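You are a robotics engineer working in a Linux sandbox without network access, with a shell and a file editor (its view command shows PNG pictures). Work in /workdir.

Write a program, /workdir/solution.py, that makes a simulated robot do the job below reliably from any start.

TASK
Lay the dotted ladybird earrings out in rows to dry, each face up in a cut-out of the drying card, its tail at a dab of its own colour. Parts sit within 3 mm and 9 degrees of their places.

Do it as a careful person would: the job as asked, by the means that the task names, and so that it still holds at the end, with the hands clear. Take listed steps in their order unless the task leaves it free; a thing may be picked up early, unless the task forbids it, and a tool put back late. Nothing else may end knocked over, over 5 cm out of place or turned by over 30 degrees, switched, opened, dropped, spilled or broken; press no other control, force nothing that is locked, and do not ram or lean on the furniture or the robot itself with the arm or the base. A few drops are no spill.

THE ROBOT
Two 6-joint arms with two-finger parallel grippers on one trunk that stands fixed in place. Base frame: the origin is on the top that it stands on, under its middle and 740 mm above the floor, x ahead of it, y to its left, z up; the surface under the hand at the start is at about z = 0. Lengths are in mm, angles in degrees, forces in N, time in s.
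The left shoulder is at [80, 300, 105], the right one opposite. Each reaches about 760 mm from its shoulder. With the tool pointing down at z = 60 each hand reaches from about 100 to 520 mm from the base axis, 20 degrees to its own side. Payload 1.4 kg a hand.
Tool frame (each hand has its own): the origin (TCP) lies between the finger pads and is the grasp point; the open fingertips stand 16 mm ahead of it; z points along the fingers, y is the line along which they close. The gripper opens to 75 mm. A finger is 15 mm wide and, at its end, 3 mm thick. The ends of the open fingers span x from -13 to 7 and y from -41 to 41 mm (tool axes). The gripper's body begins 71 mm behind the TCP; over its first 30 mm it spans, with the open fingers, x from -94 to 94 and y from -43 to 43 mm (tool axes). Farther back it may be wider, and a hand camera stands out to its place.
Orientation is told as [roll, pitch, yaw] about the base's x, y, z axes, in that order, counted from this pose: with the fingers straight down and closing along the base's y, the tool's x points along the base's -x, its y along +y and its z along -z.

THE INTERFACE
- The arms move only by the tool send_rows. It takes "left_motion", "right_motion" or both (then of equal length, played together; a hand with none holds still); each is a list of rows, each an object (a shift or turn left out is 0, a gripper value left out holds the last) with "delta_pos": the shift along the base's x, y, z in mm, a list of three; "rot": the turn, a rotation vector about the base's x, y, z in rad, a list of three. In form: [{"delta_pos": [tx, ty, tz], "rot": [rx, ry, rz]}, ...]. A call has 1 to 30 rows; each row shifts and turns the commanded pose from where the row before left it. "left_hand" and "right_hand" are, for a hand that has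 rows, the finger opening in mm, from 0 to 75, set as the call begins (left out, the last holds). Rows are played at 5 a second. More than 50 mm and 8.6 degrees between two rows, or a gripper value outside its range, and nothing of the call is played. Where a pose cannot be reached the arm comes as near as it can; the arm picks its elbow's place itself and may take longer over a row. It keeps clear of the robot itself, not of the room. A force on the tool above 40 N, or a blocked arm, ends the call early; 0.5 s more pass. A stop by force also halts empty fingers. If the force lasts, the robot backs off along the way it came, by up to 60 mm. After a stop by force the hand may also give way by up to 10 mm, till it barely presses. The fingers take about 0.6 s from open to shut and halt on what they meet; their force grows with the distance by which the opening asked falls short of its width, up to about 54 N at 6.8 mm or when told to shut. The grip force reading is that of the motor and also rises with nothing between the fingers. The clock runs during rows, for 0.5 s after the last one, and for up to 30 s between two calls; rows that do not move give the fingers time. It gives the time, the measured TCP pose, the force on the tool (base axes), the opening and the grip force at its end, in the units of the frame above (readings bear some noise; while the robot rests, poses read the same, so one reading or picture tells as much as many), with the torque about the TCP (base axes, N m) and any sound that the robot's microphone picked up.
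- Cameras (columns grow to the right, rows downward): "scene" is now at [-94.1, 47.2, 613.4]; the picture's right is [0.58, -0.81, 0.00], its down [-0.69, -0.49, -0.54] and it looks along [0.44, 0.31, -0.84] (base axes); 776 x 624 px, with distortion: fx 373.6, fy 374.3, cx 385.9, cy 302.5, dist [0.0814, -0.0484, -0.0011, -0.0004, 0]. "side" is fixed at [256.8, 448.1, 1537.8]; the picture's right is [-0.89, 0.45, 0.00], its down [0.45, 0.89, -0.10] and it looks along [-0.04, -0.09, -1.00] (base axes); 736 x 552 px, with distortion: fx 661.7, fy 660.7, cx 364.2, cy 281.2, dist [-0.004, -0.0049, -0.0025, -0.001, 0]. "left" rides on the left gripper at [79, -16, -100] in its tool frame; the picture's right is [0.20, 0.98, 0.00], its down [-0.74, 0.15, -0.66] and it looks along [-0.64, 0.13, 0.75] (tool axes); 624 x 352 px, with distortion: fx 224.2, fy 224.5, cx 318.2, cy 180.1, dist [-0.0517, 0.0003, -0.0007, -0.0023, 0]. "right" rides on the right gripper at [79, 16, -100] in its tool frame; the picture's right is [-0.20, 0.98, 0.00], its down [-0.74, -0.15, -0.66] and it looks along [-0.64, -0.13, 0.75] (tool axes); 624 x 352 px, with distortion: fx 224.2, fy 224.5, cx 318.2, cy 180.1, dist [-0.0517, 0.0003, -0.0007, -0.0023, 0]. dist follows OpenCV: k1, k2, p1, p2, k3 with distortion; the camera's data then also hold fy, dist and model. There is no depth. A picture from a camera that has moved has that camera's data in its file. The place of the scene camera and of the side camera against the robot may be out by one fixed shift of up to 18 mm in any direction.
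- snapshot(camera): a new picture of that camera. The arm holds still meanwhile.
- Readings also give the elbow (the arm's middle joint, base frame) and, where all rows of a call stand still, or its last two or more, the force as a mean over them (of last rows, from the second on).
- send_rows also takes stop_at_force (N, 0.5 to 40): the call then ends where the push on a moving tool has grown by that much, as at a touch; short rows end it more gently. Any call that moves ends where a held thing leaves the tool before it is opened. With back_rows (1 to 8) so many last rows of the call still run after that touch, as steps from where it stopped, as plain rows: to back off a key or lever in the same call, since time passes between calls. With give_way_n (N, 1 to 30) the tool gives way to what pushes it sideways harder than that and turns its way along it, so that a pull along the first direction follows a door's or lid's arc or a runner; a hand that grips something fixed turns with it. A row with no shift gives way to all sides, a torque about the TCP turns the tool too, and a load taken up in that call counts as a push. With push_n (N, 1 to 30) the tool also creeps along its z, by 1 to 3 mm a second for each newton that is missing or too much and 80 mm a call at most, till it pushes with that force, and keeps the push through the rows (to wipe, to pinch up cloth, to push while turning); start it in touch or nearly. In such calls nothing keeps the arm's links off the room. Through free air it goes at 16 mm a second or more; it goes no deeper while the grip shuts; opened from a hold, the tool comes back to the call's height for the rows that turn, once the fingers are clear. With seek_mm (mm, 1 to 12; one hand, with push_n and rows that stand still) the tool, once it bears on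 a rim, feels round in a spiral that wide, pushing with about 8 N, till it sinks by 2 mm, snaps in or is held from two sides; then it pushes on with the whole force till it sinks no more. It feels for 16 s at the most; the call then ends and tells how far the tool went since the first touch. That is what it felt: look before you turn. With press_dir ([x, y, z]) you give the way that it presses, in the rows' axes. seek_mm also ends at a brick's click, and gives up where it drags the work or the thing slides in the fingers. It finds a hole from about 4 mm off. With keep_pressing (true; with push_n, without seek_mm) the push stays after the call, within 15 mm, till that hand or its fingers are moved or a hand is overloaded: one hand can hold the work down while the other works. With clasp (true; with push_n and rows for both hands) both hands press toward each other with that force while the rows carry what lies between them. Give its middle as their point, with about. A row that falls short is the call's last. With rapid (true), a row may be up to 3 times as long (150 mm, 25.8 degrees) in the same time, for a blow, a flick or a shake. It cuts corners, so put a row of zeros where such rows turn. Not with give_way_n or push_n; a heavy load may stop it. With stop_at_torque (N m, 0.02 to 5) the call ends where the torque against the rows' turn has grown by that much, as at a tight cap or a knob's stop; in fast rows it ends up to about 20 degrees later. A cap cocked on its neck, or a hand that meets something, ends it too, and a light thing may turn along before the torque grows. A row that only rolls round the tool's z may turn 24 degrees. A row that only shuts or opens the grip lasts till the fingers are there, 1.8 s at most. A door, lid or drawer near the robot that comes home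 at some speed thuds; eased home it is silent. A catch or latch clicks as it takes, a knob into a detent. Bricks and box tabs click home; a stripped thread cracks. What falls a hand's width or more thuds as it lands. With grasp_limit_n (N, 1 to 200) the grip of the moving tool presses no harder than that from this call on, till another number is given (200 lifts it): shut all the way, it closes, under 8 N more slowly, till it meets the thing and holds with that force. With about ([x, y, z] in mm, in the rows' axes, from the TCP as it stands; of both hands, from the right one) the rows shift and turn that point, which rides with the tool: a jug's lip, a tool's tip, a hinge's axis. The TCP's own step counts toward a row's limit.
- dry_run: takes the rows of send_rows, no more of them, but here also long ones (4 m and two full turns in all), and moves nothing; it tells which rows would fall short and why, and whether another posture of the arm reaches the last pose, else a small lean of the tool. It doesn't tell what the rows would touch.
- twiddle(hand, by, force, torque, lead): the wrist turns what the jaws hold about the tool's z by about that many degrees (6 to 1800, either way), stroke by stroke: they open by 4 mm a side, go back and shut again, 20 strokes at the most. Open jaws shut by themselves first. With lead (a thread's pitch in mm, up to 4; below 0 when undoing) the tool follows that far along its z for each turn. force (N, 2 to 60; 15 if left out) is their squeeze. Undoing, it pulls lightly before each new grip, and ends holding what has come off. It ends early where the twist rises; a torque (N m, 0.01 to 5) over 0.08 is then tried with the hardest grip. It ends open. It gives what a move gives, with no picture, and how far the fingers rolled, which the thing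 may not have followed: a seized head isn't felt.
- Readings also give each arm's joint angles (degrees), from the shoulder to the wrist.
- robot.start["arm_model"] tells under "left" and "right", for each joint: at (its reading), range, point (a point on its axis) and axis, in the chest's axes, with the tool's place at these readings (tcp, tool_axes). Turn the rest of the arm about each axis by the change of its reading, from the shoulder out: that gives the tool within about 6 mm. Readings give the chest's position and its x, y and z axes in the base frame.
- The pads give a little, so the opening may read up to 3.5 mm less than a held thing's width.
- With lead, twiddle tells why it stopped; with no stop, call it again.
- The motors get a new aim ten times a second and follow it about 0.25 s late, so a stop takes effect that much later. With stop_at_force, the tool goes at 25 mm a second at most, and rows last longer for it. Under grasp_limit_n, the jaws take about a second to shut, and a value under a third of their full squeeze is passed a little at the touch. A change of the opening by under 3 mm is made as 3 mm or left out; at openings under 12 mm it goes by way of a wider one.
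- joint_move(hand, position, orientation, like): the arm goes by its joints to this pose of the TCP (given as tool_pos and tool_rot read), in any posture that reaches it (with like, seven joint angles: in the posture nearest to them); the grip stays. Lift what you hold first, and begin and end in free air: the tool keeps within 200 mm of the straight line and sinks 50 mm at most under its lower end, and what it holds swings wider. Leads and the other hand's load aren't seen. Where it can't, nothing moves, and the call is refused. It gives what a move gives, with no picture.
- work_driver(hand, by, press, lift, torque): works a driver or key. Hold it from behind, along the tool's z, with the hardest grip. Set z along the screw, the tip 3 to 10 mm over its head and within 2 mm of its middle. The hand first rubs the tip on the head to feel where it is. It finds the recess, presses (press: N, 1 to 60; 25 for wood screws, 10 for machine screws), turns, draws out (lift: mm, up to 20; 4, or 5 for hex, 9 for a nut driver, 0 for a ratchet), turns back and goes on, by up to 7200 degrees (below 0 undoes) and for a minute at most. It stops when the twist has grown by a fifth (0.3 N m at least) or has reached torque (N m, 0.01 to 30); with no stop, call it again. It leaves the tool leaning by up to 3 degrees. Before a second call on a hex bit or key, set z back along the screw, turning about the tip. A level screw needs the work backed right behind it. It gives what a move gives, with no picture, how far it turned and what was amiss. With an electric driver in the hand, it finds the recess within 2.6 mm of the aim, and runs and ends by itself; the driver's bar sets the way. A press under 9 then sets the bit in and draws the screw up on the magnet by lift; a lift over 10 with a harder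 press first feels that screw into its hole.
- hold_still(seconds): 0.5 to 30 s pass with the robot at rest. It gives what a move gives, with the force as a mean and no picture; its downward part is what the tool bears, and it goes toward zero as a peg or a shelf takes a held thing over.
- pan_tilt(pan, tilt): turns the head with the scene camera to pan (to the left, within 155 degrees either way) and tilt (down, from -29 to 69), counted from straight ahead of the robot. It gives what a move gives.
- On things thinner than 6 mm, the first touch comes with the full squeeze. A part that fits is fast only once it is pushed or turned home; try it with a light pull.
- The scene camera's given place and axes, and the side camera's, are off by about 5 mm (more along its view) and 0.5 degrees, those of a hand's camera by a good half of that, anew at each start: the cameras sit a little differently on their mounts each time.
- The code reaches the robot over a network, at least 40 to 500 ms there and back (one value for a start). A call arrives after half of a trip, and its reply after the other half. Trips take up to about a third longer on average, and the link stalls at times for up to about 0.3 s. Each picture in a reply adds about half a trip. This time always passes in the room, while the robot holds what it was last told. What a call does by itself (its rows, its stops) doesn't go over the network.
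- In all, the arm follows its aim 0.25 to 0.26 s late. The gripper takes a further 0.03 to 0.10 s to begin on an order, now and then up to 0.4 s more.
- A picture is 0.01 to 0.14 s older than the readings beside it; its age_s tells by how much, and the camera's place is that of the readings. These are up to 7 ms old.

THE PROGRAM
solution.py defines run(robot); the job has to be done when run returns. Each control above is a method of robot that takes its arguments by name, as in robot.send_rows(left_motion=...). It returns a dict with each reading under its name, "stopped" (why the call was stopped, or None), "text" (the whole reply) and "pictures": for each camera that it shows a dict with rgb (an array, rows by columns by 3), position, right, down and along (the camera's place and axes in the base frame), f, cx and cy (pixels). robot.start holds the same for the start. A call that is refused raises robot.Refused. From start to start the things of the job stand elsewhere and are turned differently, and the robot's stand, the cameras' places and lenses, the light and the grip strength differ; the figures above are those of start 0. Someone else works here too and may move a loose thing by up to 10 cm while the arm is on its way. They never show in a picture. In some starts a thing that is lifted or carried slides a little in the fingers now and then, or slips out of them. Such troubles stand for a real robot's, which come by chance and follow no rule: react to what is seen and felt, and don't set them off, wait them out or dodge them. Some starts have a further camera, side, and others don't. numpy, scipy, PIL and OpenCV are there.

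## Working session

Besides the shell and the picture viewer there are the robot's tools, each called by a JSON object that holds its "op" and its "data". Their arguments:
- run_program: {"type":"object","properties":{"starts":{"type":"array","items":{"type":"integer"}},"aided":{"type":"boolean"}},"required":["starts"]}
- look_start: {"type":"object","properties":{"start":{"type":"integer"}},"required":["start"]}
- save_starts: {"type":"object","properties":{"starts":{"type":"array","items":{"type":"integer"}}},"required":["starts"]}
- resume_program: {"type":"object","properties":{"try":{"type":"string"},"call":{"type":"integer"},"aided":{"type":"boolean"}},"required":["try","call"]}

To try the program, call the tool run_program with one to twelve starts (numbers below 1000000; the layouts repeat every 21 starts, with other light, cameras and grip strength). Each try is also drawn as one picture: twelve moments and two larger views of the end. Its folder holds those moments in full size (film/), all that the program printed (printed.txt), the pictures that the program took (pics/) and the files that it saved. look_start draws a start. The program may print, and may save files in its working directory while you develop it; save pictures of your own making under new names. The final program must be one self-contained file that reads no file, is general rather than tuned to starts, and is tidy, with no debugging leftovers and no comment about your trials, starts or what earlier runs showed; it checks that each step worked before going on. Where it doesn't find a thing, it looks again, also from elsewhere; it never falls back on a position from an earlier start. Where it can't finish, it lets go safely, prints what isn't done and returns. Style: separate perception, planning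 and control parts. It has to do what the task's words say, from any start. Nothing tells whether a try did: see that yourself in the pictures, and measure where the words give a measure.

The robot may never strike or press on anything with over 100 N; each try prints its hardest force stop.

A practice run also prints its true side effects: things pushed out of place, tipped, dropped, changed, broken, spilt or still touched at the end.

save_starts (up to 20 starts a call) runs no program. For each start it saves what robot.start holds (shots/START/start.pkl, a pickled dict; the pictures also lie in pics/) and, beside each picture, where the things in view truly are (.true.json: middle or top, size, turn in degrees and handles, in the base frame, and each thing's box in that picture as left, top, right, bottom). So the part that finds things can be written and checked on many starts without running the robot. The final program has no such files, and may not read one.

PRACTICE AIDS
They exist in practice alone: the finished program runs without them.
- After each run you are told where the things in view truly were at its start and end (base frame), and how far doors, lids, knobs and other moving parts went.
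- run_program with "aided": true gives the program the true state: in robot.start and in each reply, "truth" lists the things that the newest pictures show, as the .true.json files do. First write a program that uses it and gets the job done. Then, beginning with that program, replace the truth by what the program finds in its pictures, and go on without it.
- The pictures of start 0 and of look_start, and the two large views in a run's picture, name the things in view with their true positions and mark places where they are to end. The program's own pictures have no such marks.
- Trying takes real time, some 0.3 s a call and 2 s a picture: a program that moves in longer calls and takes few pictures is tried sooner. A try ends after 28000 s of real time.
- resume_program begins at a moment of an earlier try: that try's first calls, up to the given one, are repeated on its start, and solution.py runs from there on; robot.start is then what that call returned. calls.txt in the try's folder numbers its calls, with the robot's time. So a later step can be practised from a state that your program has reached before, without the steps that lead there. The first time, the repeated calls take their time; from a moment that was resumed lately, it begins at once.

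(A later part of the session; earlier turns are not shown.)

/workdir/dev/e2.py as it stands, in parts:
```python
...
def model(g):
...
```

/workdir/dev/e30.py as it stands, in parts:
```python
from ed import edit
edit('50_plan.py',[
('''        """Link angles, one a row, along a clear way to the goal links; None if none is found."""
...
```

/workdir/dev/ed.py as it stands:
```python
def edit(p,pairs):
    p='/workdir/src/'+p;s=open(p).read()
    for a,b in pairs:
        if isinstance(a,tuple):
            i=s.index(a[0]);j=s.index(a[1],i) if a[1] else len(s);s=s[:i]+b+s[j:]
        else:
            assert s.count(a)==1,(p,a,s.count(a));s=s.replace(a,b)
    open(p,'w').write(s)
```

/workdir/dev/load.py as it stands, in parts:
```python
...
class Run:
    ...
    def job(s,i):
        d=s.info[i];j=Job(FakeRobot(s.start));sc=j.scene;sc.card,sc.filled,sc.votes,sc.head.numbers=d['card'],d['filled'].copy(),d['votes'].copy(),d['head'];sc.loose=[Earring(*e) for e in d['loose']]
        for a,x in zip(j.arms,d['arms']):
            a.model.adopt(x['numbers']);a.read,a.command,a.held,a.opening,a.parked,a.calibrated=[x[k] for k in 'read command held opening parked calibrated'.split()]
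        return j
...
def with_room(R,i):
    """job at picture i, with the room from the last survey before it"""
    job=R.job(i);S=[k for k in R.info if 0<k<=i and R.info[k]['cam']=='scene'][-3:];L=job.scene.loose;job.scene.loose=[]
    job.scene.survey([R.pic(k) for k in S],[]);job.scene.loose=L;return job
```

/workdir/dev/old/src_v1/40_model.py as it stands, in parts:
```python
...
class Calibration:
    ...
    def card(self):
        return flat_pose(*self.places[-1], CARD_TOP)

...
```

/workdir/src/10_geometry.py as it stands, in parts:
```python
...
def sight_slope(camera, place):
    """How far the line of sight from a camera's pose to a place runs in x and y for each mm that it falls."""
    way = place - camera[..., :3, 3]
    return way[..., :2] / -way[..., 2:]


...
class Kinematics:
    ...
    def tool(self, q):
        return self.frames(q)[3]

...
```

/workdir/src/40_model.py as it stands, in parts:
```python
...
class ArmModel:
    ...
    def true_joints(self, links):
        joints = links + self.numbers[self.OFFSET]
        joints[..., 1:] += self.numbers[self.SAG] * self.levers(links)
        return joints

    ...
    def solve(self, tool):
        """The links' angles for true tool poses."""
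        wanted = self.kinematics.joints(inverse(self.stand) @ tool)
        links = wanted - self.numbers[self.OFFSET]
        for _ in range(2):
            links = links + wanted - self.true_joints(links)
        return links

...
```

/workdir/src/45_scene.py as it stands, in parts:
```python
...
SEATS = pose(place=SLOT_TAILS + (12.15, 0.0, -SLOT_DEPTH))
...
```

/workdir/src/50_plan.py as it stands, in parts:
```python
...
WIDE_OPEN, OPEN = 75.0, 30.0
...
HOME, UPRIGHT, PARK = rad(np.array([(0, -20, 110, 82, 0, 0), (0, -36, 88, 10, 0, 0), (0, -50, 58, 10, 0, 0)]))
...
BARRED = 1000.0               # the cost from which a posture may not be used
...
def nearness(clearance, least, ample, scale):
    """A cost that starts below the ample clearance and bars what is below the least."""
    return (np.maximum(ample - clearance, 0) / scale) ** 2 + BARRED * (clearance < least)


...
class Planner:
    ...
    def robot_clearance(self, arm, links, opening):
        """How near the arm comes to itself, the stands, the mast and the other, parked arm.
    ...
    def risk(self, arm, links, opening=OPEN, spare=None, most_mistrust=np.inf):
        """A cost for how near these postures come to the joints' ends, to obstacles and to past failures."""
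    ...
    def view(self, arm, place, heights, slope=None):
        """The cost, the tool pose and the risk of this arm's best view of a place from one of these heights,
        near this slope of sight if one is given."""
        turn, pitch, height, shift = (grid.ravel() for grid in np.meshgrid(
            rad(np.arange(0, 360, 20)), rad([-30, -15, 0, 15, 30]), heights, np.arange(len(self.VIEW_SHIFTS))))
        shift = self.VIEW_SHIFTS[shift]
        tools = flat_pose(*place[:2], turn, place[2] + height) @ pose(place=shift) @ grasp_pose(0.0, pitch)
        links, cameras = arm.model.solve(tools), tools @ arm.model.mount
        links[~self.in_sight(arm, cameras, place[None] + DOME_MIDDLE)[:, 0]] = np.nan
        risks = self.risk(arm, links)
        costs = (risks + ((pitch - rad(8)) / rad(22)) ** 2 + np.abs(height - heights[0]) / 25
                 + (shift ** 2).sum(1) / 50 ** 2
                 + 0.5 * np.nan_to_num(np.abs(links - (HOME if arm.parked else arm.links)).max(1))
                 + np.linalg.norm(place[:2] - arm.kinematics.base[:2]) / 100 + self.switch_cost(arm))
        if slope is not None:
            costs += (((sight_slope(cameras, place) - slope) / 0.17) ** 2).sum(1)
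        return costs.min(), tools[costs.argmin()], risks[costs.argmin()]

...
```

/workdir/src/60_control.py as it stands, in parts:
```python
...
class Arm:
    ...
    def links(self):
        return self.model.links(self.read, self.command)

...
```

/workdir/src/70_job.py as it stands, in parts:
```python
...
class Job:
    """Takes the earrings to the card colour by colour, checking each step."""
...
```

View /workdir/dev/a.png

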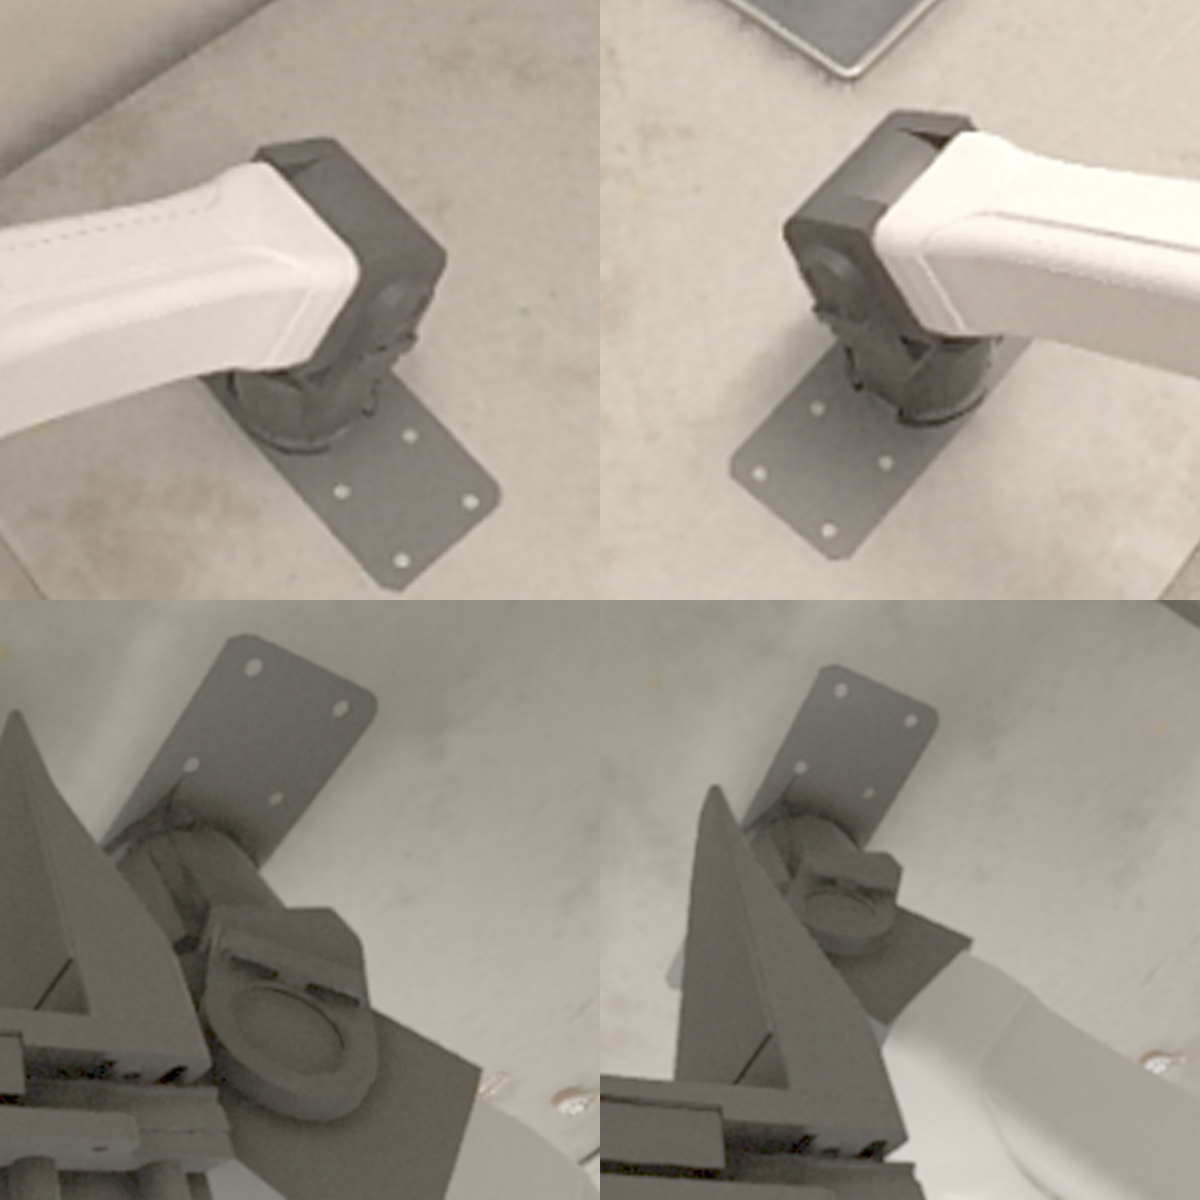

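```bash
cd /workdir/dev; cat > n11.py <<'E'
from load import *
import sys
out=[]
for name in ('030_start149','030_start155','029_start150','029_start164','030_start151','029_start137'):
    R=Run(name);i=max(R.info);job=with_room(R,i);pl=job.planner;sc=job.scene
    for a in job.arms: a.read=a.command=HOME;a.parked=False
    places=[((sc.card@SEATS[k])[:3,3],s) for k in (0,7,8,15) for s in (sc.card[:2,0]*.45,-sc.card[:2,0]*.45)]
    places+=[(np.array(p,float),None) for p in ((2,350,0),(35,189,0),(-10,353,0),(21,433,0),(127,239,0),(164,393,0),(-53,415,0),(125,360,0))]
    for p,s in places:
        t=time.time();(c,tool,r),a=min(((pl.view(a,p,Job.VIEW_HEIGHTS[0],s),a) for a in job.arms if a.calibrated),key=lambda e:e[0][0])
        L=a.model.solve(tool);cam=tool@a.model.mount
        out.append((name[-3:],*p[:2].round(),c,r,pl.robot_clearance(a,a.model.true_joints(L[None]),OPEN)[0],np.linalg.norm(cam[:3,3]-p),0 if s is None else np.linalg.norm(sight_slope(cam,p)-s),time.time()-t))
pickle.dump(out,open(sys.argv[1],'wb'))
E
python3 n11.py before.pkl; cat > e31.py <<'E'
from ed import edit
edit('50_plan.py',[
('''        near this slope of sight if one is given."""
''','''        near this slope of sight if one is given. A view keeps farther from the robot than a grasp may."""
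'''),
('''        risks = self.risk(arm, links)
        costs = (risks + ((pitch''','''        risks = self.risk(arm, links)
        usable = risks < BARRED
        risks[usable] += nearness(self.robot_clearance(arm, arm.model.true_joints(links[usable]), OPEN), -np.inf, 32, 9)
        costs = (risks + ((pitch''')])
E
python3 e31.py; python3 n11.py after.pkl; python3 - <<'E'
import pickle,numpy as np
np.set_printoptions(suppress=True,precision=2,linewidth=200)
A,B=[pickle.load(open(f,'rb')) for f in ('before.pkl','after.pkl')]
for a,b in zip(A,B):
    if abs(a[5]-b[5])>.1: print(a[0],np.array(a[1:8]),'->',np.array(b[3:8]))
print(len(A),np.mean([a[-1] for a in A]),np.mean([a[-1] for a in B]),min(b[5] for b in B))
E
```

```text
149 [  2.   350.     3.09   0.03   3.29 182.32   0.  ] -> [  4.58   0.56  35.01 193.79   0.  ]
149 [ 35.   189.     2.41   0.02   0.46 189.73   0.  ] -> [  3.33   0.    31.93 204.11   0.  ]
149 [-10.   353.     3.19   0.    15.02 182.32   0.  ] -> [  4.38   0.52  27.69 204.11   0.  ]
149 [ 21.   433.     9.9    1.98  -6.53 243.82   0.  ] -> [ 14.89   2.83  17.3  304.2    0.  ]
149 [125.   360.     2.75   0.59   5.24 167.54   0.  ] -> [  3.77   0.02  30.77 196.27   0.  ]
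155 [  2.   350.     3.98   0.    20.53 183.54   0.  ] -> [  4.99   0.    35.14 192.02   0.  ]
155 [ 35.   189.     2.66   0.    13.3  172.43   0.  ] -> [  3.11   0.22  28.97 158.16   0.  ]
155 [125.   360.     3.63   0.24  19.45 207.3    0.  ] -> [  4.25   0.    37.88 179.98   0.  ]
150 [243.   292.     2.53   0.14  20.01 179.24   0.09] -> [  2.86   0.3   27.06 179.24   0.11]
150 [  2.   350.     3.25   0.03  20.78 190.43   0.  ] -> [  3.32   0.    35.27 190.43   0.  ]
150 [ 35.   189.     2.75   0.    24.52 178.98   0.  ] -> [  3.08   0.26  27.43 164.35   0.  ]
150 [ 21.   433.     2.58   0.04  23.38 179.24   0.  ] -> [  3.39   0.    45.81 164.35   0.  ]
150 [125.   360.     2.71   0.    26.09 200.44   0.  ] -> [  2.81   0.    32.59 200.44   0.  ]
164 [  2.   350.     3.25   0.    26.67 190.13   0.  ] -> [  3.35   0.    40.92 190.13   0.  ]
164 [ 35.   189.     2.2    0.04   6.94 178.83   0.  ] -> [  2.81   0.03  30.54 178.76   0.  ]
164 [-10.   353.     2.75   0.    18.27 178.76   0.  ] -> [  3.4    0.    32.1  190.13   0.  ]
164 [ 21.   433.     2.19   0.     9.31 185.55   0.  ] -> [  2.96   0.39  26.36 185.55   0.  ]
164 [-53.   415.     2.67   0.    18.52 185.55   0.  ] -> [  2.68   0.    45.49 185.55   0.  ]
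164 [125.   360.     2.71   0.    13.3  199.77   0.  ] -> [  3.43   0.4   26.28 199.77   0.  ]
151 [  2.   350.     3.52   0.    20.68 186.97   0.  ] -> [  3.75   0.19  33.68 176.06   0.  ]
151 [ 35.   189.     2.77   0.    26.05 171.87   0.  ] -> [  2.96   0.13  28.8  157.73   0.  ]
151 [ 21.   433.     4.99   0.    18.94 179.24   0.  ] -> [  5.99   1.87  26.26 211.79   0.  ]
151 [125.   360.     2.71   0.    22.65 192.97   0.  ] -> [  2.9    0.    32.77 182.42   0.  ]
137 [236.   295.     2.48   0.    22.7  184.75   0.11] -> [  2.92   0.    33.53 191.46   0.16]
137 [  2.   350.     3.23   0.    23.08 195.54   0.  ] -> [  3.34   0.    35.32 195.54   0.  ]
137 [ 35.   189.     2.51   0.2    8.81 184.75   0.  ] -> [  2.77   0.    32.84 184.61   0.  ]
137 [-10.   353.     3.37   0.54  13.73 169.99   0.  ] -> [  3.48   0.    45.95 195.54   0.  ]
137 [ 21.   433.     2.32   0.1   10.1  191.46   0.  ] -> [  3.4    0.    41.92 169.99   0.  ]
137 [-53.   415.     2.65   0.    15.67 191.46   0.  ] -> [  2.67   0.    42.07 191.46   0.  ]
137 [125.   360.     2.7    0.    17.53 205.61   0.  ] -> [  3.02   0.14  28.68 195.54   0.  ]
96 0.06354299187660217 0.08828868220249812 17.297136285408314
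```

```bash
cd /workdir; cat dev/build.sh; dev/build.sh; python3 dev/lint.py; wc solution.py; ls runs | tail -5
```

```text
#!/bin/bash
# usage: build.sh [extra files]  -> solution.py
cd /workdir; cat src/[0-8]*.py "$@" > solution.py; python3 -m py_compile solution.py && wc -l solution.py
2224 solution.py
unused run 2216
[('route', 42)]
no doc ['EarringFit', '__init__', '__init__', '__init__', 'hidden', '__init__', 'hidden', '__init__', '__init__', '__init__', 'park', 'carry_out', 'judge', 'aim']
['    def reopen(self, slot):', '            self.scene.reopen(slot)', '                scene.reopen(other)']
  2224  12908 110619 solution.py
030_start162
030_start163
030_start165
030_start166
030_start167
```

{"op": "run_program", "data": {"starts": [168,169,170,171,172,173,174,175,176,177,178,179]}}

```text
start 168: the program ran to its end; ended at 1022 s after 652 calls; force stops 0; side effects: none; picture: runs/031_start168/film.png
truly, at the start (base frame, mm): drying card middle [275.0, 360.0, 6.0], turned -90.0 degrees; red ladybird earring middle [198.0, 116.0, 5.0], turned -117.0 degrees; red ladybird earring middle [59.0, 149.0, 5.0], turned -59.0 degrees; yellow ladybird earring middle [227.0, 765.0, 5.0], turned 116.0 degrees; yellow ladybird earring middle [47.0, 627.0, 5.0], turned -42.0 degrees; green ladybird earring middle [148.0, 314.0, 5.0], turned -7.0 degrees; green ladybird earring middle [255.0, 647.0, 5.0], turned -103.0 degrees; white ladybird earring middle [406.0, 136.0, 5.0], turned -47.0 degrees; white ladybird earring middle [373.0, 674.0, 5.0], turned -73.0 degrees; green ladybird earring middle [371.0, 9.0, 5.0], turned -126.0 degrees; green ladybird earring middle [104.0, 599.0, 5.0], turned 157.0 degrees; white ladybird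 earring middle [341.0, 93.0, 5.0], turned -74.0 degrees; white ladybird earring middle [362.0, 627.0, 5.0], turned -87.0 degrees; red ladybird earring middle [271.0, 111.0, 5.0], turned 107.0 degrees; red ladybird earring middle [267.0, 160.0, 5.0], turned -121.0 degrees; yellow ladybird earring middle [418.0, 525.0, 5.0], turned 12.0 degrees
truly, at the end (base frame, mm): drying card middle [275.0, 360.0, 6.0], turned -90.0 degrees; red ladybird earring middle [245.0, 306.0, 13.0], turned -90.0 degrees; red ladybird earring middle [245.0, 342.0, 13.0], turned -91.0 degrees; yellow ladybird earring middle [322.0, 415.0, 13.0], turned -90.0 degrees; yellow ladybird earring middle [244.0, 234.0, 13.0], turned -90.0 degrees; green ladybird earring middle [323.0, 342.0, 13.0], turned -90.0 degrees; white ladybird earring middle [244.0, 414.0, 13.0], turned -90.0 degrees; white ladybird earring middle [322.0, 234.0, 13.0], turned -90.0 degrees; green ladybird earring middle [323.0, 306.0, 13.0], turned -90.0 degrees; green ladybird earring middle [245.0, 450.0, 13.0], turned -90.0 degrees; white ladybird earring middle [245.0, 378.0, 13.0], turned -90.0 degrees; white ladybird earring middle [324.0, 270.0, 13.0], turned -90.0 degrees; red ladybird earring middle [322.0, 486.0, 13.0], turned -89.0 degrees; red ladybird earring middle [323.0, 450.0, 13.0], turned -90.0 degrees; yellow ladybird earring middle [322.0, 377.0, 13.0], turned -91.0 degrees; yellow ladybird earring middle [245.0, 271.0, 13.0], turned -90.0 degrees
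All earrings lie in their cut-outs.

start 169: the program ran to its end; ended at 1283 s after 749 calls; force stops 0; side effects: none; picture: runs/031_start169/film.png
truly, at the start (base frame, mm): drying card middle [263.0, 59.0, 6.0], turned -92.0 degrees; red ladybird earring middle [272.0, -143.0, 5.0], turned -135.0 degrees; red ladybird earring middle [178.0, -210.0, 5.0], turned 154.0 degrees; yellow ladybird earring middle [234.0, 367.0, 5.0], turned 129.0 degrees; green ladybird earring middle [120.0, -165.0, 5.0], turned 34.0 degrees; green ladybird earring middle [267.0, 431.0, 5.0], turned -128.0 degrees; white ladybird earring middle [396.0, -2.0, 5.0], turned 89.0 degrees; white ladybird earring middle [408.0, 364.0, 5.0], turned 107.0 degrees; green ladybird earring middle [441.0, -201.0, 5.0], turned -93.0 degrees; green ladybird earring middle [166.0, 285.0, 5.0], turned 144.0 degrees; white ladybird earring middle [413.0, -148.0, 5.0], turned 165.0 degrees; white ladybird earring middle [376.0, 265.0, 5.0], turned -87.0 degrees; red ladybird earring middle [314.0, -228.0, 5.0], turned -70.0 degrees; red ladybird earring middle [336.0, -171.0, 5.0], turned 43.0 degrees; yellow ladybird earring middle [388.0, 204.0, 5.0], turned -18.0 degrees; yellow ladybird earring middle [294.0, 298.0, 5.0], turned -58.0 degrees
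truly, at the end (base frame, mm): drying card middle [263.0, 59.0, 6.0], turned -92.0 degrees; red ladybird earring middle [314.0, 183.0, 13.0], turned -91.0 degrees; red ladybird earring middle [313.0, 147.0, 13.0], turned -91.0 degrees; yellow ladybird earring middle [229.0, -66.0, 13.0], turned -92.0 degrees; yellow ladybird earring middle [230.0, -30.0, 13.0], turned -91.0 degrees; green ladybird earring middle [309.0, 4.0, 13.0], turned -92.0 degrees; green ladybird earring middle [236.0, 185.0, 13.0], turned -92.0 degrees; white ladybird earring middle [234.0, 78.0, 13.0], turned -91.0 degrees; white ladybird earring middle [309.0, -33.0, 13.0], turned -92.0 degrees; green ladybird earring middle [309.0, 39.0, 13.0], turned -94.0 degrees; green ladybird earring middle [234.0, 149.0, 13.0], turned -92.0 degrees; white ladybird earring middle [307.0, -68.0, 13.0], turned -92.0 degrees; white ladybird earring middle [234.0, 114.0, 13.0], turned -91.0 degrees; red ladybird earring middle [231.0, 6.0, 13.0], turned -91.0 degrees; red ladybird earring middle [232.0, 42.0, 13.0], turned -91.0 degrees; yellow ladybird earring middle [311.0, 112.0, 13.0], turned -91.0 degrees
All earrings lie in their cut-outs.

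start 170: the program ran to its end; ended at 1435 s after 814 calls; force stops 0; side effects: none; picture: runs/031_start170/film.png
truly, at the start (base frame, mm): drying card middle [276.0, 6.0, 6.0], turned -87.0 degrees; red ladybird earring middle [281.0, -232.0, 5.0], turned -156.0 degrees; red ladybird earring middle [201.0, -222.0, 5.0], turned -40.0 degrees; yellow ladybird earring middle [314.0, 313.0, 5.0], turned -143.0 degrees; yellow ladybird earring middle [187.0, 252.0, 5.0], turned -157.0 degrees; green ladybird earring middle [91.0, -131.0, 5.0], turned -41.0 degrees; green ladybird earring middle [295.0, 420.0, 5.0], turned 77.0 degrees; white ladybird earring middle [429.0, -121.0, 5.0], turned -32.0 degrees; white ladybird earring middle [418.0, 248.0, 5.0], turned -78.0 degrees; green ladybird earring middle [476.0, -268.0, 5.0], turned -116.0 degrees; green ladybird earring middle [-29.0, 129.0, 5.0], turned 21.0 degrees; white ladybird earring middle [372.0, -310.0, 5.0], turned -89.0 degrees; white ladybird earring middle [338.0, 230.0, 5.0], turned 7.0 degrees; red ladybird earring middle [195.0, -295.0, 5.0], turned -110.0 degrees; red ladybird earring middle [388.0, -233.0, 5.0], turned 36.0 degrees; yellow ladybird earring middle [436.0, 31.0, 5.0], turned 144.0 degrees
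truly, at the end (base frame, mm): drying card middle [220.0, 46.0, 6.0], turned -86.0 degrees; red ladybird earring middle [262.0, 139.0, 13.0], turned -86.0 degrees; red ladybird earring middle [194.0, -9.0, 13.0], turned -86.0 degrees; yellow ladybird earring middle [196.0, -45.0, 13.0], turned -85.0 degrees; yellow ladybird earring middle [265.0, 104.0, 13.0], turned -87.0 degrees; green ladybird earring middle [273.0, -4.0, 13.0], turned -87.0 degrees; green ladybird earring middle [185.0, 135.0, 13.0], turned -86.0 degrees; white ladybird earring middle [274.0, -40.0, 13.0], turned -87.0 degrees; white ladybird earring middle [190.0, 63.0, 13.0], turned -87.0 degrees; green ladybird earring middle [270.0, 31.0, 13.0], turned -88.0 degrees; green ladybird earring middle [183.0, 170.0, 13.0], turned -87.0 degrees; white ladybird earring middle [277.0, -76.0, 13.0], turned -87.0 degrees; white ladybird earring middle [188.0, 99.0, 13.0], turned -86.0 degrees; red ladybird earring middle [192.0, 27.0, 13.0], turned -87.0 degrees; red ladybird earring middle [260.0, 176.0, 13.0], turned -88.0 degrees; yellow ladybird earring middle [199.0, -80.0, 13.0], turned -87.0 degrees
All earrings lie in their cut-outs.

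start 171: the program ran to its end; ended at 1345 s after 799 calls; force stops 0; side effects: none; picture: runs/031_start171/film.png
truly, at the start (base frame, mm): drying card middle [275.0, 160.0, 6.0], turned -90.0 degrees; red ladybird earring middle [263.0, -49.0, 5.0], turned -156.0 degrees; red ladybird earring middle [114.0, -178.0, 5.0], turned 77.0 degrees; yellow ladybird earring middle [405.0, 547.0, 5.0], turned 51.0 degrees; yellow ladybird earring middle [-10.0, 353.0, 5.0], turned -24.0 degrees; green ladybird earring middle [120.0, 115.0, 5.0], turned -148.0 degrees; green ladybird earring middle [231.0, 464.0, 5.0], turned 52.0 degrees; white ladybird earring middle [420.0, -45.0, 5.0], turned -32.0 degrees; white ladybird earring middle [352.0, 437.0, 5.0], turned -2.0 degrees; green ladybird earring middle [411.0, -109.0, 5.0], turned 121.0 degrees; green ladybird earring middle [132.0, 249.0, 5.0], turned 142.0 degrees; white ladybird earring middle [325.0, -164.0, 5.0], turned -13.0 degrees; white ladybird earring middle [423.0, 294.0, 5.0], turned -58.0 degrees; red ladybird earring middle [188.0, -168.0, 5.0], turned 124.0 degrees; red ladybird earring middle [319.0, -56.0, 5.0], turned -136.0 degrees; yellow ladybird earring middle [412.0, 368.0, 5.0], turned -73.0 degrees
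truly, at the end (base frame, mm): drying card middle [275.0, 160.0, 6.0], turned -90.0 degrees; red ladybird earring middle [245.0, 142.0, 13.0], turned -90.0 degrees; red ladybird earring middle [245.0, 106.0, 13.0], turned -90.0 degrees; yellow ladybird earring middle [245.0, 34.0, 13.0], turned -91.0 degrees; yellow ladybird earring middle [323.0, 178.0, 13.0], turned -90.0 degrees; green ladybird earring middle [245.0, 250.0, 13.0], turned -90.0 degrees; green ladybird earring middle [324.0, 142.0, 13.0], turned -89.0 degrees; white ladybird earring middle [323.0, 71.0, 13.0], turned -89.0 degrees; white ladybird earring middle [245.0, 214.0, 13.0], turned -89.0 degrees; green ladybird earring middle [324.0, 107.0, 13.0], turned -91.0 degrees; green ladybird earring middle [245.0, 286.0, 13.0], turned -90.0 degrees; white ladybird earring middle [324.0, 34.0, 13.0], turned -90.0 degrees; white ladybird earring middle [245.0, 178.0, 13.0], turned -90.0 degrees; red ladybird earring middle [323.0, 250.0, 13.0], turned -89.0 degrees; red ladybird earring middle [324.0, 286.0, 13.0], turned -90.0 degrees; yellow ladybird earring middle [324.0, 214.0, 13.0], turned -89.0 degrees
All earrings lie in their cut-outs.

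start 172: the program ran to its end; ended at 1560 s after 915 calls; force stops 0; side effects: none; picture: runs/031_start172/film.png
truly, at the start (base frame, mm): drying card middle [242.0, 78.0, 6.0], turned 2.0 degrees; red ladybird earring middle [335.0, -57.0, 5.0], turned 175.0 degrees; red ladybird earring middle [68.0, -132.0, 5.0], turned -112.0 degrees; yellow ladybird earring middle [341.0, 392.0, 5.0], turned -149.0 degrees; yellow ladybird earring middle [125.0, 360.0, 5.0], turned 100.0 degrees; green ladybird earring middle [158.0, -71.0, 5.0], turned 166.0 degrees; green ladybird earring middle [270.0, 394.0, 5.0], turned -85.0 degrees; white ladybird earring middle [442.0, 15.0, 5.0], turned -171.0 degrees; white ladybird earring middle [410.0, 456.0, 5.0], turned -76.0 degrees; green ladybird earring middle [439.0, -160.0, 5.0], turned -140.0 degrees; green ladybird earring middle [296.0, 207.0, 5.0], turned 34.0 degrees; white ladybird earring middle [257.0, -155.0, 5.0], turned 5.0 degrees; white ladybird earring middle [231.0, 205.0, 5.0], turned -60.0 degrees; red ladybird earring middle [242.0, -229.0, 5.0], turned -63.0 degrees; red ladybird earring middle [361.0, -126.0, 5.0], turned 96.0 degrees; yellow ladybird earring middle [447.0, 285.0, 5.0], turned -99.0 degrees
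truly, at the end (base frame, mm): drying card middle [242.0, 78.0, 6.0], turned 2.0 degrees; red ladybird earring middle [151.0, 124.0, 13.0], turned 2.0 degrees; red ladybird earring middle [115.0, 124.0, 13.0], turned 1.0 degrees; yellow ladybird earring middle [223.0, 126.0, 13.0], turned 1.0 degrees; yellow ladybird earring middle [370.0, 51.0, 13.0], turned 1.0 degrees; green ladybird earring middle [117.0, 45.0, 13.0], turned 2.0 degrees; green ladybird earring middle [295.0, 128.0, 13.0], turned 2.0 degrees; white ladybird earring middle [367.0, 129.0, 13.0], turned 1.0 degrees; white ladybird earring middle [331.0, 129.0, 13.0], turned 0.0 degrees; green ladybird earring middle [153.0, 46.0, 13.0], turned 1.0 degrees; green ladybird earring middle [259.0, 127.0, 13.0], turned 0.0 degrees; white ladybird earring middle [189.0, 47.0, 13.0], turned 2.0 degrees; white ladybird earring middle [225.0, 48.0, 13.0], turned 1.0 degrees; red ladybird earring middle [297.0, 50.0, 13.0], turned 1.0 degrees; red ladybird earring middle [261.0, 49.0, 13.0], turned 2.0 degrees; yellow ladybird earring middle [333.0, 51.0, 13.0], turned 1.0 degrees
All earrings lie in their cut-outs.

start 173: the program ran to its end; ended at 1290 s after 811 calls; force stops 0; side effects: none; picture: runs/031_start173/film.png
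truly, at the start (base frame, mm): drying card middle [244.0, 61.0, 6.0], turned -93.0 degrees; red ladybird earring middle [240.0, -197.0, 5.0], turned -135.0 degrees; red ladybird earring middle [156.0, -241.0, 5.0], turned 43.0 degrees; yellow ladybird earring middle [359.0, 342.0, 5.0], turned -66.0 degrees; yellow ladybird earring middle [283.0, 400.0, 5.0], turned 9.0 degrees; green ladybird earring middle [82.0, -99.0, 5.0], turned 20.0 degrees; green ladybird earring middle [270.0, 330.0, 5.0], turned -56.0 degrees; white ladybird earring middle [402.0, -76.0, 5.0], turned -96.0 degrees; white ladybird earring middle [359.0, 392.0, 5.0], turned 64.0 degrees; green ladybird earring middle [382.0, -305.0, 5.0], turned -29.0 degrees; green ladybird earring middle [198.0, 320.0, 5.0], turned 56.0 degrees; white ladybird earring middle [269.0, -265.0, 5.0], turned 176.0 degrees; white ladybird earring middle [381.0, 183.0, 5.0], turned -69.0 degrees; red ladybird earring middle [204.0, -317.0, 5.0], turned -87.0 degrees; red ladybird earring middle [316.0, -157.0, 5.0], turned -133.0 degrees; yellow ladybird earring middle [340.0, 273.0, 5.0], turned -35.0 degrees
truly, at the end (base frame, mm): drying card middle [244.0, 61.0, 6.0], turned -93.0 degrees; red ladybird earring middle [298.0, 149.0, 13.0], turned -93.0 degrees; red ladybird earring middle [211.0, 9.0, 13.0], turned -94.0 degrees; yellow ladybird earring middle [206.0, -63.0, 13.0], turned -93.0 degrees; yellow ladybird earring middle [210.0, -27.0, 13.0], turned -93.0 degrees; green ladybird earring middle [289.0, 4.0, 13.0], turned -94.0 degrees; green ladybird earring middle [219.0, 152.0, 13.0], turned -93.0 degrees; white ladybird earring middle [285.0, -68.0, 13.0], turned -93.0 degrees; white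 ladybird earring middle [286.0, -32.0, 13.0], turned -93.0 degrees; green ladybird earring middle [291.0, 40.0, 13.0], turned -94.0 degrees; green ladybird earring middle [221.0, 189.0, 13.0], turned -93.0 degrees; white ladybird earring middle [216.0, 81.0, 13.0], turned -93.0 degrees; white ladybird earring middle [218.0, 117.0, 13.0], turned -92.0 degrees; red ladybird earring middle [213.0, 45.0, 13.0], turned -94.0 degrees; red ladybird earring middle [300.0, 184.0, 13.0], turned -93.0 degrees; yellow ladybird earring middle [293.0, 76.0, 13.0], turned -93.0 degrees
All earrings lie in their cut-outs.

start 174: the program ran to its end; ended at 1429 s after 898 calls; force stops 0; side effects: none; picture: runs/031_start174/film.png
truly, at the start (base frame, mm): drying card middle [245.0, 2.0, 6.0], turned 12.0 degrees; red ladybird earring middle [204.0, -182.0, 5.0], turned 77.0 degrees; yellow ladybird earring middle [387.0, 355.0, 5.0], turned 13.0 degrees; yellow ladybird earring middle [338.0, 246.0, 5.0], turned -99.0 degrees; green ladybird earring middle [265.0, -217.0, 5.0], turned 149.0 degrees; green ladybird earring middle [260.0, 280.0, 5.0], turned -166.0 degrees; white ladybird earring middle [442.0, -237.0, 5.0], turned 81.0 degrees; white ladybird earring middle [455.0, 322.0, 5.0], turned -60.0 degrees; green ladybird earring middle [527.0, -301.0, 5.0], turned 60.0 degrees; green ladybird earring middle [154.0, 189.0, 5.0], turned -169.0 degrees; white ladybird earring middle [340.0, -317.0, 5.0], turned 5.0 degrees; white ladybird earring middle [352.0, 169.0, 5.0], turned 13.0 degrees; red ladybird earring middle [231.0, -303.0, 5.0], turned 174.0 degrees; red ladybird earring middle [367.0, -197.0, 5.0], turned -87.0 degrees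; yellow ladybird earring middle [438.0, 166.0, 5.0], turned -36.0 degrees; yellow ladybird earring middle [239.0, 229.0, 5.0], turned 93.0 degrees
truly, at the end (base frame, mm): drying card middle [245.0, 2.0, 6.0], turned 12.0 degrees; red ladybird earring middle [304.0, -17.0, 13.0], turned 12.0 degrees; red ladybird earring middle [269.0, -24.0, 13.0], turned 12.0 degrees; yellow ladybird earring middle [339.0, -8.0, 13.0], turned 12.0 degrees; yellow ladybird earring middle [217.0, 45.0, 13.0], turned 12.0 degrees; green ladybird earring middle [163.0, -46.0, 13.0], turned 12.0 degrees; green ladybird earring middle [253.0, 53.0, 13.0], turned 12.0 degrees; white ladybird earring middle [233.0, -32.0, 13.0], turned 12.0 degrees; white ladybird earring middle [358.0, 75.0, 13.0], turned 12.0 degrees; green ladybird earring middle [128.0, -54.0, 13.0], turned 12.0 degrees; green ladybird earring middle [288.0, 60.0, 13.0], turned 11.0 degrees; white ladybird earring middle [198.0, -39.0, 13.0], turned 13.0 degrees; white ladybird earring middle [323.0, 67.0, 13.0], turned 12.0 degrees; red ladybird earring middle [112.0, 22.0, 13.0], turned 11.0 degrees; red ladybird earring middle [147.0, 29.0, 13.0], turned 12.0 degrees; yellow ladybird earring middle [374.0, -1.0, 13.0], turned 12.0 degrees
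All earrings lie in their cut-outs.

start 175: the program ran to its end; ended at 1131 s after 642 calls; force stops 0; side effects: none; picture: runs/031_start175/film.png
truly, at the start (base frame, mm): drying card middle [261.0, 342.0, 6.0], turned -90.0 degrees; red ladybird earring middle [293.0, 141.0, 5.0], turned -120.0 degrees; red ladybird earring middle [127.0, 219.0, 5.0], turned -77.0 degrees; yellow ladybird earring middle [354.0, 682.0, 5.0], turned -107.0 degrees; yellow ladybird earring middle [157.0, 606.0, 5.0], turned 170.0 degrees; green ladybird earring middle [89.0, 110.0, 5.0], turned -25.0 degrees; green ladybird earring middle [277.0, 634.0, 5.0], turned 29.0 degrees; white ladybird earring middle [389.0, 149.0, 5.0], turned 1.0 degrees; white ladybird earring middle [430.0, 581.0, 5.0], turned -93.0 degrees; green ladybird earring middle [449.0, 39.0, 5.0], turned 95.0 degrees; green ladybird earring middle [21.0, 433.0, 5.0], turned -5.0 degrees; white ladybird earring middle [393.0, 34.0, 5.0], turned 172.0 degrees; white ladybird earring middle [355.0, 556.0, 5.0], turned -63.0 degrees; red ladybird earring middle [165.0, 107.0, 5.0], turned 139.0 degrees; red ladybird earring middle [435.0, 130.0, 5.0], turned -158.0 degrees; yellow ladybird earring middle [425.0, 454.0, 5.0], turned 178.0 degrees
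truly, at the end (base frame, mm): drying card middle [261.0, 342.0, 6.0], turned -90.0 degrees; red ladybird earring middle [231.0, 288.0, 13.0], turned -89.0 degrees; red ladybird earring middle [310.0, 432.0, 13.0], turned -91.0 degrees; yellow ladybird earring middle [309.0, 398.0, 13.0], turned -89.0 degrees; yellow ladybird earring middle [232.0, 216.0, 13.0], turned -91.0 degrees; green ladybird earring middle [231.0, 468.0, 13.0], turned -90.0 degrees; green ladybird earring middle [310.0, 288.0, 13.0], turned -89.0 degrees; white ladybird earring middle [231.0, 396.0, 13.0], turned -89.0 degrees; white ladybird earring middle [231.0, 360.0, 13.0], turned -90.0 degrees; green ladybird earring middle [309.0, 325.0, 13.0], turned -90.0 degrees; green ladybird earring middle [232.0, 432.0, 13.0], turned -90.0 degrees; white ladybird earring middle [310.0, 253.0, 13.0], turned -90.0 degrees; white ladybird earring middle [310.0, 216.0, 13.0], turned -89.0 degrees; red ladybird earring middle [309.0, 469.0, 13.0], turned -90.0 degrees; red ladybird earring middle [231.0, 324.0, 13.0], turned -90.0 degrees; yellow ladybird earring middle [310.0, 361.0, 13.0], turned -89.0 degrees
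All earrings lie in their cut-outs.

start 176: the program ran to its end; ended at 1016 s after 681 calls; force stops 0; side effects: none; picture: runs/031_start176/film.png
truly, at the start (base frame, mm): drying card middle [251.0, -1.0, 6.0], turned 172.0 degrees; red ladybird earring middle [275.0, -183.0, 5.0], turned 101.0 degrees; red ladybird earring middle [234.0, -327.0, 5.0], turned 20.0 degrees; yellow ladybird earring middle [351.0, 230.0, 5.0], turned -166.0 degrees; yellow ladybird earring middle [43.0, 172.0, 5.0], turned 176.0 degrees; green ladybird earring middle [148.0, -153.0, 5.0], turned 45.0 degrees; green ladybird earring middle [200.0, 208.0, 5.0], turned -133.0 degrees; white ladybird earring middle [428.0, -190.0, 5.0], turned -120.0 degrees; white ladybird earring middle [267.0, 350.0, 5.0], turned -132.0 degrees; green ladybird earring middle [397.0, -397.0, 5.0], turned -20.0 degrees; green ladybird earring middle [126.0, 184.0, 5.0], turned -104.0 degrees; white ladybird earring middle [319.0, -373.0, 5.0], turned 126.0 degrees; white ladybird earring middle [343.0, 166.0, 5.0], turned -9.0 degrees; red ladybird earring middle [345.0, -302.0, 5.0], turned 66.0 degrees; red ladybird earring middle [359.0, -158.0, 5.0], turned 150.0 degrees; yellow ladybird earring middle [389.0, 146.0, 5.0], turned -159.0 degrees
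truly, at the end (base frame, mm): drying card middle [251.0, -1.0, 6.0], turned 172.0 degrees; red ladybird earring middle [202.0, 36.0, 13.0], turned 172.0 degrees; red ladybird earring middle [333.0, -63.0, 13.0], turned 172.0 degrees; yellow ladybird earring middle [166.0, 42.0, 13.0], turned 172.0 degrees; yellow ladybird earring middle [261.0, -52.0, 13.0], turned 172.0 degrees; green ladybird earring middle [344.0, 15.0, 13.0], turned 172.0 degrees; green ladybird earring middle [226.0, -46.0, 13.0], turned 172.0 degrees; white ladybird earring middle [155.0, -36.0, 13.0], turned 172.0 degrees; white ladybird earring middle [273.0, 26.0, 13.0], turned 172.0 degrees; green ladybird earring middle [380.0, 9.0, 13.0], turned 172.0 degrees; green ladybird earring middle [190.0, -41.0, 13.0], turned 170.0 degrees; white ladybird earring middle [119.0, -31.0, 13.0], turned 172.0 degrees; white ladybird earring middle [307.0, 21.0, 13.0], turned 172.0 degrees; red ladybird earring middle [237.0, 31.0, 13.0], turned 172.0 degrees; red ladybird earring middle [368.0, -68.0, 13.0], turned 172.0 degrees; yellow ladybird earring middle [130.0, 46.0, 13.0], turned 173.0 degrees
All earrings lie in their cut-outs.

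start 177: the program ran to its end; ended at 956 s after 633 calls; force stops 0; side effects: none; picture: runs/031_start177/film.png
truly, at the start (base frame, mm): drying card middle [223.0, 306.0, 6.0], turned -93.0 degrees; red ladybird earring middle [167.0, 77.0, 5.0], turned -150.0 degrees; red ladybird earring middle [84.0, -10.0, 5.0], turned -105.0 degrees; yellow ladybird earring middle [319.0, 649.0, 5.0], turned -115.0 degrees; yellow ladybird earring middle [15.0, 439.0, 5.0], turned 41.0 degrees; green ladybird earring middle [59.0, 141.0, 5.0], turned 56.0 degrees; green ladybird earring middle [186.0, 609.0, 5.0], turned -164.0 degrees; white ladybird earring middle [348.0, 168.0, 5.0], turned 178.0 degrees; white ladybird earring middle [265.0, 640.0, 5.0], turned 168.0 degrees; green ladybird earring middle [457.0, -41.0, 5.0], turned -102.0 degrees; green ladybird earring middle [55.0, 511.0, 5.0], turned -2.0 degrees; white ladybird earring middle [229.0, 69.0, 5.0], turned -42.0 degrees; white ladybird earring middle [298.0, 506.0, 5.0], turned -39.0 degrees; red ladybird earring middle [215.0, -41.0, 5.0], turned -93.0 degrees; red ladybird earring middle [336.0, 79.0, 5.0], turned -107.0 degrees; yellow ladybird earring middle [355.0, 325.0, 5.0], turned -52.0 degrees
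truly, at the end (base frame, mm): drying card middle [223.0, 306.0, 6.0], turned -93.0 degrees; red ladybird earring middle [276.0, 393.0, 13.0], turned -92.0 degrees; red ladybird earring middle [191.0, 254.0, 13.0], turned -92.0 degrees; yellow ladybird earring middle [275.0, 357.0, 13.0], turned -93.0 degrees; yellow ladybird earring middle [189.0, 217.0, 13.0], turned -93.0 degrees; green ladybird earring middle [200.0, 433.0, 13.0], turned -93.0 degrees; green ladybird earring middle [269.0, 249.0, 13.0], turned -93.0 degrees; white ladybird earring middle [197.0, 361.0, 13.0], turned -93.0 degrees; white ladybird earring middle [195.0, 326.0, 13.0], turned -93.0 degrees; green ladybird earring middle [198.0, 397.0, 13.0], turned -93.0 degrees; green ladybird earring middle [271.0, 285.0, 13.0], turned -93.0 degrees; white ladybird earring middle [266.0, 213.0, 13.0], turned -93.0 degrees; white ladybird earring middle [265.0, 178.0, 13.0], turned -93.0 degrees; red ladybird earring middle [193.0, 289.0, 13.0], turned -93.0 degrees; red ladybird earring middle [277.0, 429.0, 13.0], turned -93.0 degrees; yellow ladybird earring middle [273.0, 321.0, 13.0], turned -93.0 degrees
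All earrings lie in their cut-outs.

start 178: the program ran to its end; ended at 1030 s after 663 calls; force stops 0; side effects: none; picture: runs/031_start178/film.png
truly, at the start (base frame, mm): drying card middle [225.0, 410.0, 6.0], turned -90.0 degrees; red ladybird earring middle [254.0, 199.0, 5.0], turned -130.0 degrees; red ladybird earring middle [74.0, 87.0, 5.0], turned 156.0 degrees; yellow ladybird earring middle [215.0, 756.0, 5.0], turned -22.0 degrees; yellow ladybird earring middle [88.0, 620.0, 5.0], turned -106.0 degrees; green ladybird earring middle [129.0, 173.0, 5.0], turned -162.0 degrees; green ladybird earring middle [283.0, 682.0, 5.0], turned -124.0 degrees; white ladybird earring middle [361.0, 294.0, 5.0], turned 4.0 degrees; white ladybird earring middle [389.0, 656.0, 5.0], turned -158.0 degrees; green ladybird earring middle [356.0, 84.0, 5.0], turned -71.0 degrees; green ladybird earring middle [15.0, 446.0, 5.0], turned 113.0 degrees; white ladybird earring middle [176.0, 188.0, 5.0], turned -12.0 degrees; white ladybird earring middle [281.0, 610.0, 5.0], turned -58.0 degrees; red ladybird earring middle [227.0, 103.0, 5.0], turned 63.0 degrees; red ladybird earring middle [326.0, 144.0, 5.0], turned 166.0 degrees; yellow ladybird earring middle [357.0, 544.0, 5.0], turned 21.0 degrees
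truly, at the end (base frame, mm): drying card middle [225.0, 410.0, 6.0], turned -90.0 degrees; red ladybird earring middle [273.0, 536.0, 13.0], turned -90.0 degrees; red ladybird earring middle [273.0, 500.0, 13.0], turned -90.0 degrees; yellow ladybird earring middle [195.0, 321.0, 13.0], turned -89.0 degrees; yellow ladybird earring middle [272.0, 429.0, 13.0], turned -89.0 degrees; green ladybird earring middle [195.0, 500.0, 13.0], turned -89.0 degrees; green ladybird earring middle [273.0, 392.0, 13.0], turned -90.0 degrees; white ladybird earring middle [195.0, 464.0, 13.0], turned -91.0 degrees; white ladybird earring middle [273.0, 320.0, 13.0], turned -90.0 degrees; green ladybird earring middle [273.0, 356.0, 13.0], turned -91.0 degrees; green ladybird earring middle [195.0, 536.0, 13.0], turned -91.0 degrees; white ladybird earring middle [195.0, 428.0, 13.0], turned -91.0 degrees; white ladybird earring middle [273.0, 284.0, 13.0], turned -90.0 degrees; red ladybird earring middle [194.0, 391.0, 13.0], turned -91.0 degrees; red ladybird earring middle [195.0, 356.0, 13.0], turned -90.0 degrees; yellow ladybird earring middle [273.0, 464.0, 13.0], turned -90.0 degrees
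All earrings lie in their cut-outs.

start 179: the program ran to its end; ended at 1178 s after 754 calls; force stops 0; side effects: none; picture: runs/031_start179/film.png
truly, at the start (base frame, mm): drying card middle [275.0, 160.0, 6.0], turned -90.0 degrees; red ladybird earring middle [276.0, -53.0, 5.0], turned -146.0 degrees; red ladybird earring middle [30.0, -146.0, 5.0], turned -134.0 degrees; yellow ladybird earring middle [221.0, 418.0, 5.0], turned -175.0 degrees; yellow ladybird earring middle [164.0, 393.0, 5.0], turned 162.0 degrees; green ladybird earring middle [93.0, -31.0, 5.0], turned -126.0 degrees; green ladybird earring middle [180.0, 510.0, 5.0], turned 73.0 degrees; white ladybird earring middle [458.0, -64.0, 5.0], turned 74.0 degrees; white ladybird earring middle [373.0, 487.0, 5.0], turned 76.0 degrees; green ladybird earring middle [442.0, -185.0, 5.0], turned -66.0 degrees; green ladybird earring middle [127.0, 239.0, 5.0], turned 146.0 degrees; white ladybird earring middle [263.0, -178.0, 5.0], turned 98.0 degrees; white ladybird earring middle [321.0, 367.0, 5.0], turned 103.0 degrees; red ladybird earring middle [355.0, -149.0, 5.0], turned -44.0 degrees; red ladybird earring middle [359.0, -66.0, 5.0], turned -134.0 degrees; yellow ladybird earring middle [437.0, 259.0, 5.0], turned 122.0 degrees
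truly, at the end (base frame, mm): drying card middle [275.0, 160.0, 6.0], turned -90.0 degrees; red ladybird earring middle [245.0, 141.0, 13.0], turned -91.0 degrees; red ladybird earring middle [324.0, 286.0, 13.0], turned -89.0 degrees; yellow ladybird earring middle [245.0, 70.0, 13.0], turned -90.0 degrees; yellow ladybird earring middle [323.0, 178.0, 13.0], turned -89.0 degrees; green ladybird earring middle [246.0, 286.0, 13.0], turned -90.0 degrees; green ladybird earring middle [323.0, 142.0, 13.0], turned -90.0 degrees; white ladybird earring middle [323.0, 70.0, 13.0], turned -92.0 degrees; white ladybird earring middle [245.0, 214.0, 13.0], turned -90.0 degrees; green ladybird earring middle [323.0, 106.0, 13.0], turned -90.0 degrees; green ladybird earring middle [245.0, 250.0, 13.0], turned -89.0 degrees; white ladybird earring middle [323.0, 34.0, 13.0], turned -90.0 degrees; white ladybird earring middle [245.0, 178.0, 13.0], turned -90.0 degrees; red ladybird earring middle [323.0, 250.0, 13.0], turned -89.0 degrees; red ladybird earring middle [245.0, 106.0, 13.0], turned -90.0 degrees; yellow ladybird earring middle [246.0, 34.0, 13.0], turned -89.0 degrees
All earrings lie in their cut-outs.
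```

```bash
cd /workdir; ls runs/031_start168 runs/031_start168/film; ls runs/031_start168/pics | tail -5; for s in 168 169 170 171 172 173 174 175 176 177 178 179; do echo "== $s"; cat runs/031_start$s/printed.txt; grep -ci "refus" runs/031_start$s/calls.txt; done; head -5 runs/031_start170/calls.txt
```

```text
runs/031_start168:
calls.txt
film
film.png
pics
printed.txt
solution.py

runs/031_start168/film:
00_0s.png
01_28s.png
02_63s.png
03_114s.png
04_158s.png
05_232s.png
06_325s.png
07_457s.png
08_602s.png
09_750s.png
10_885s.png
11_1022s.png
694_left.png
697_left.json
697_left.png
700_left.json
700_left.png
== 168
All earrings lie in their cut-outs.
0
== 169
All earrings lie in their cut-outs.
0
== 170
All earrings lie in their cut-outs.
0
== 171
All earrings lie in their cut-outs.
0
== 172
All earrings lie in their cut-outs.
0
== 173
All earrings lie in their cut-outs.
0
== 174
All earrings lie in their cut-outs.
0
== 175
All earrings lie in their cut-outs.
0
== 176
All earrings lie in their cut-outs.
0
== 177
All earrings lie in their cut-outs.
0
== 178
All earrings lie in their cut-outs.
0
== 179
All earrings lie in their cut-outs.
0
1 3.3 s send_rows
2 5.5 s send_rows
3 11.1 s send_rows
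4 12.5 s joint_move
5 15.8 s send_rows
```

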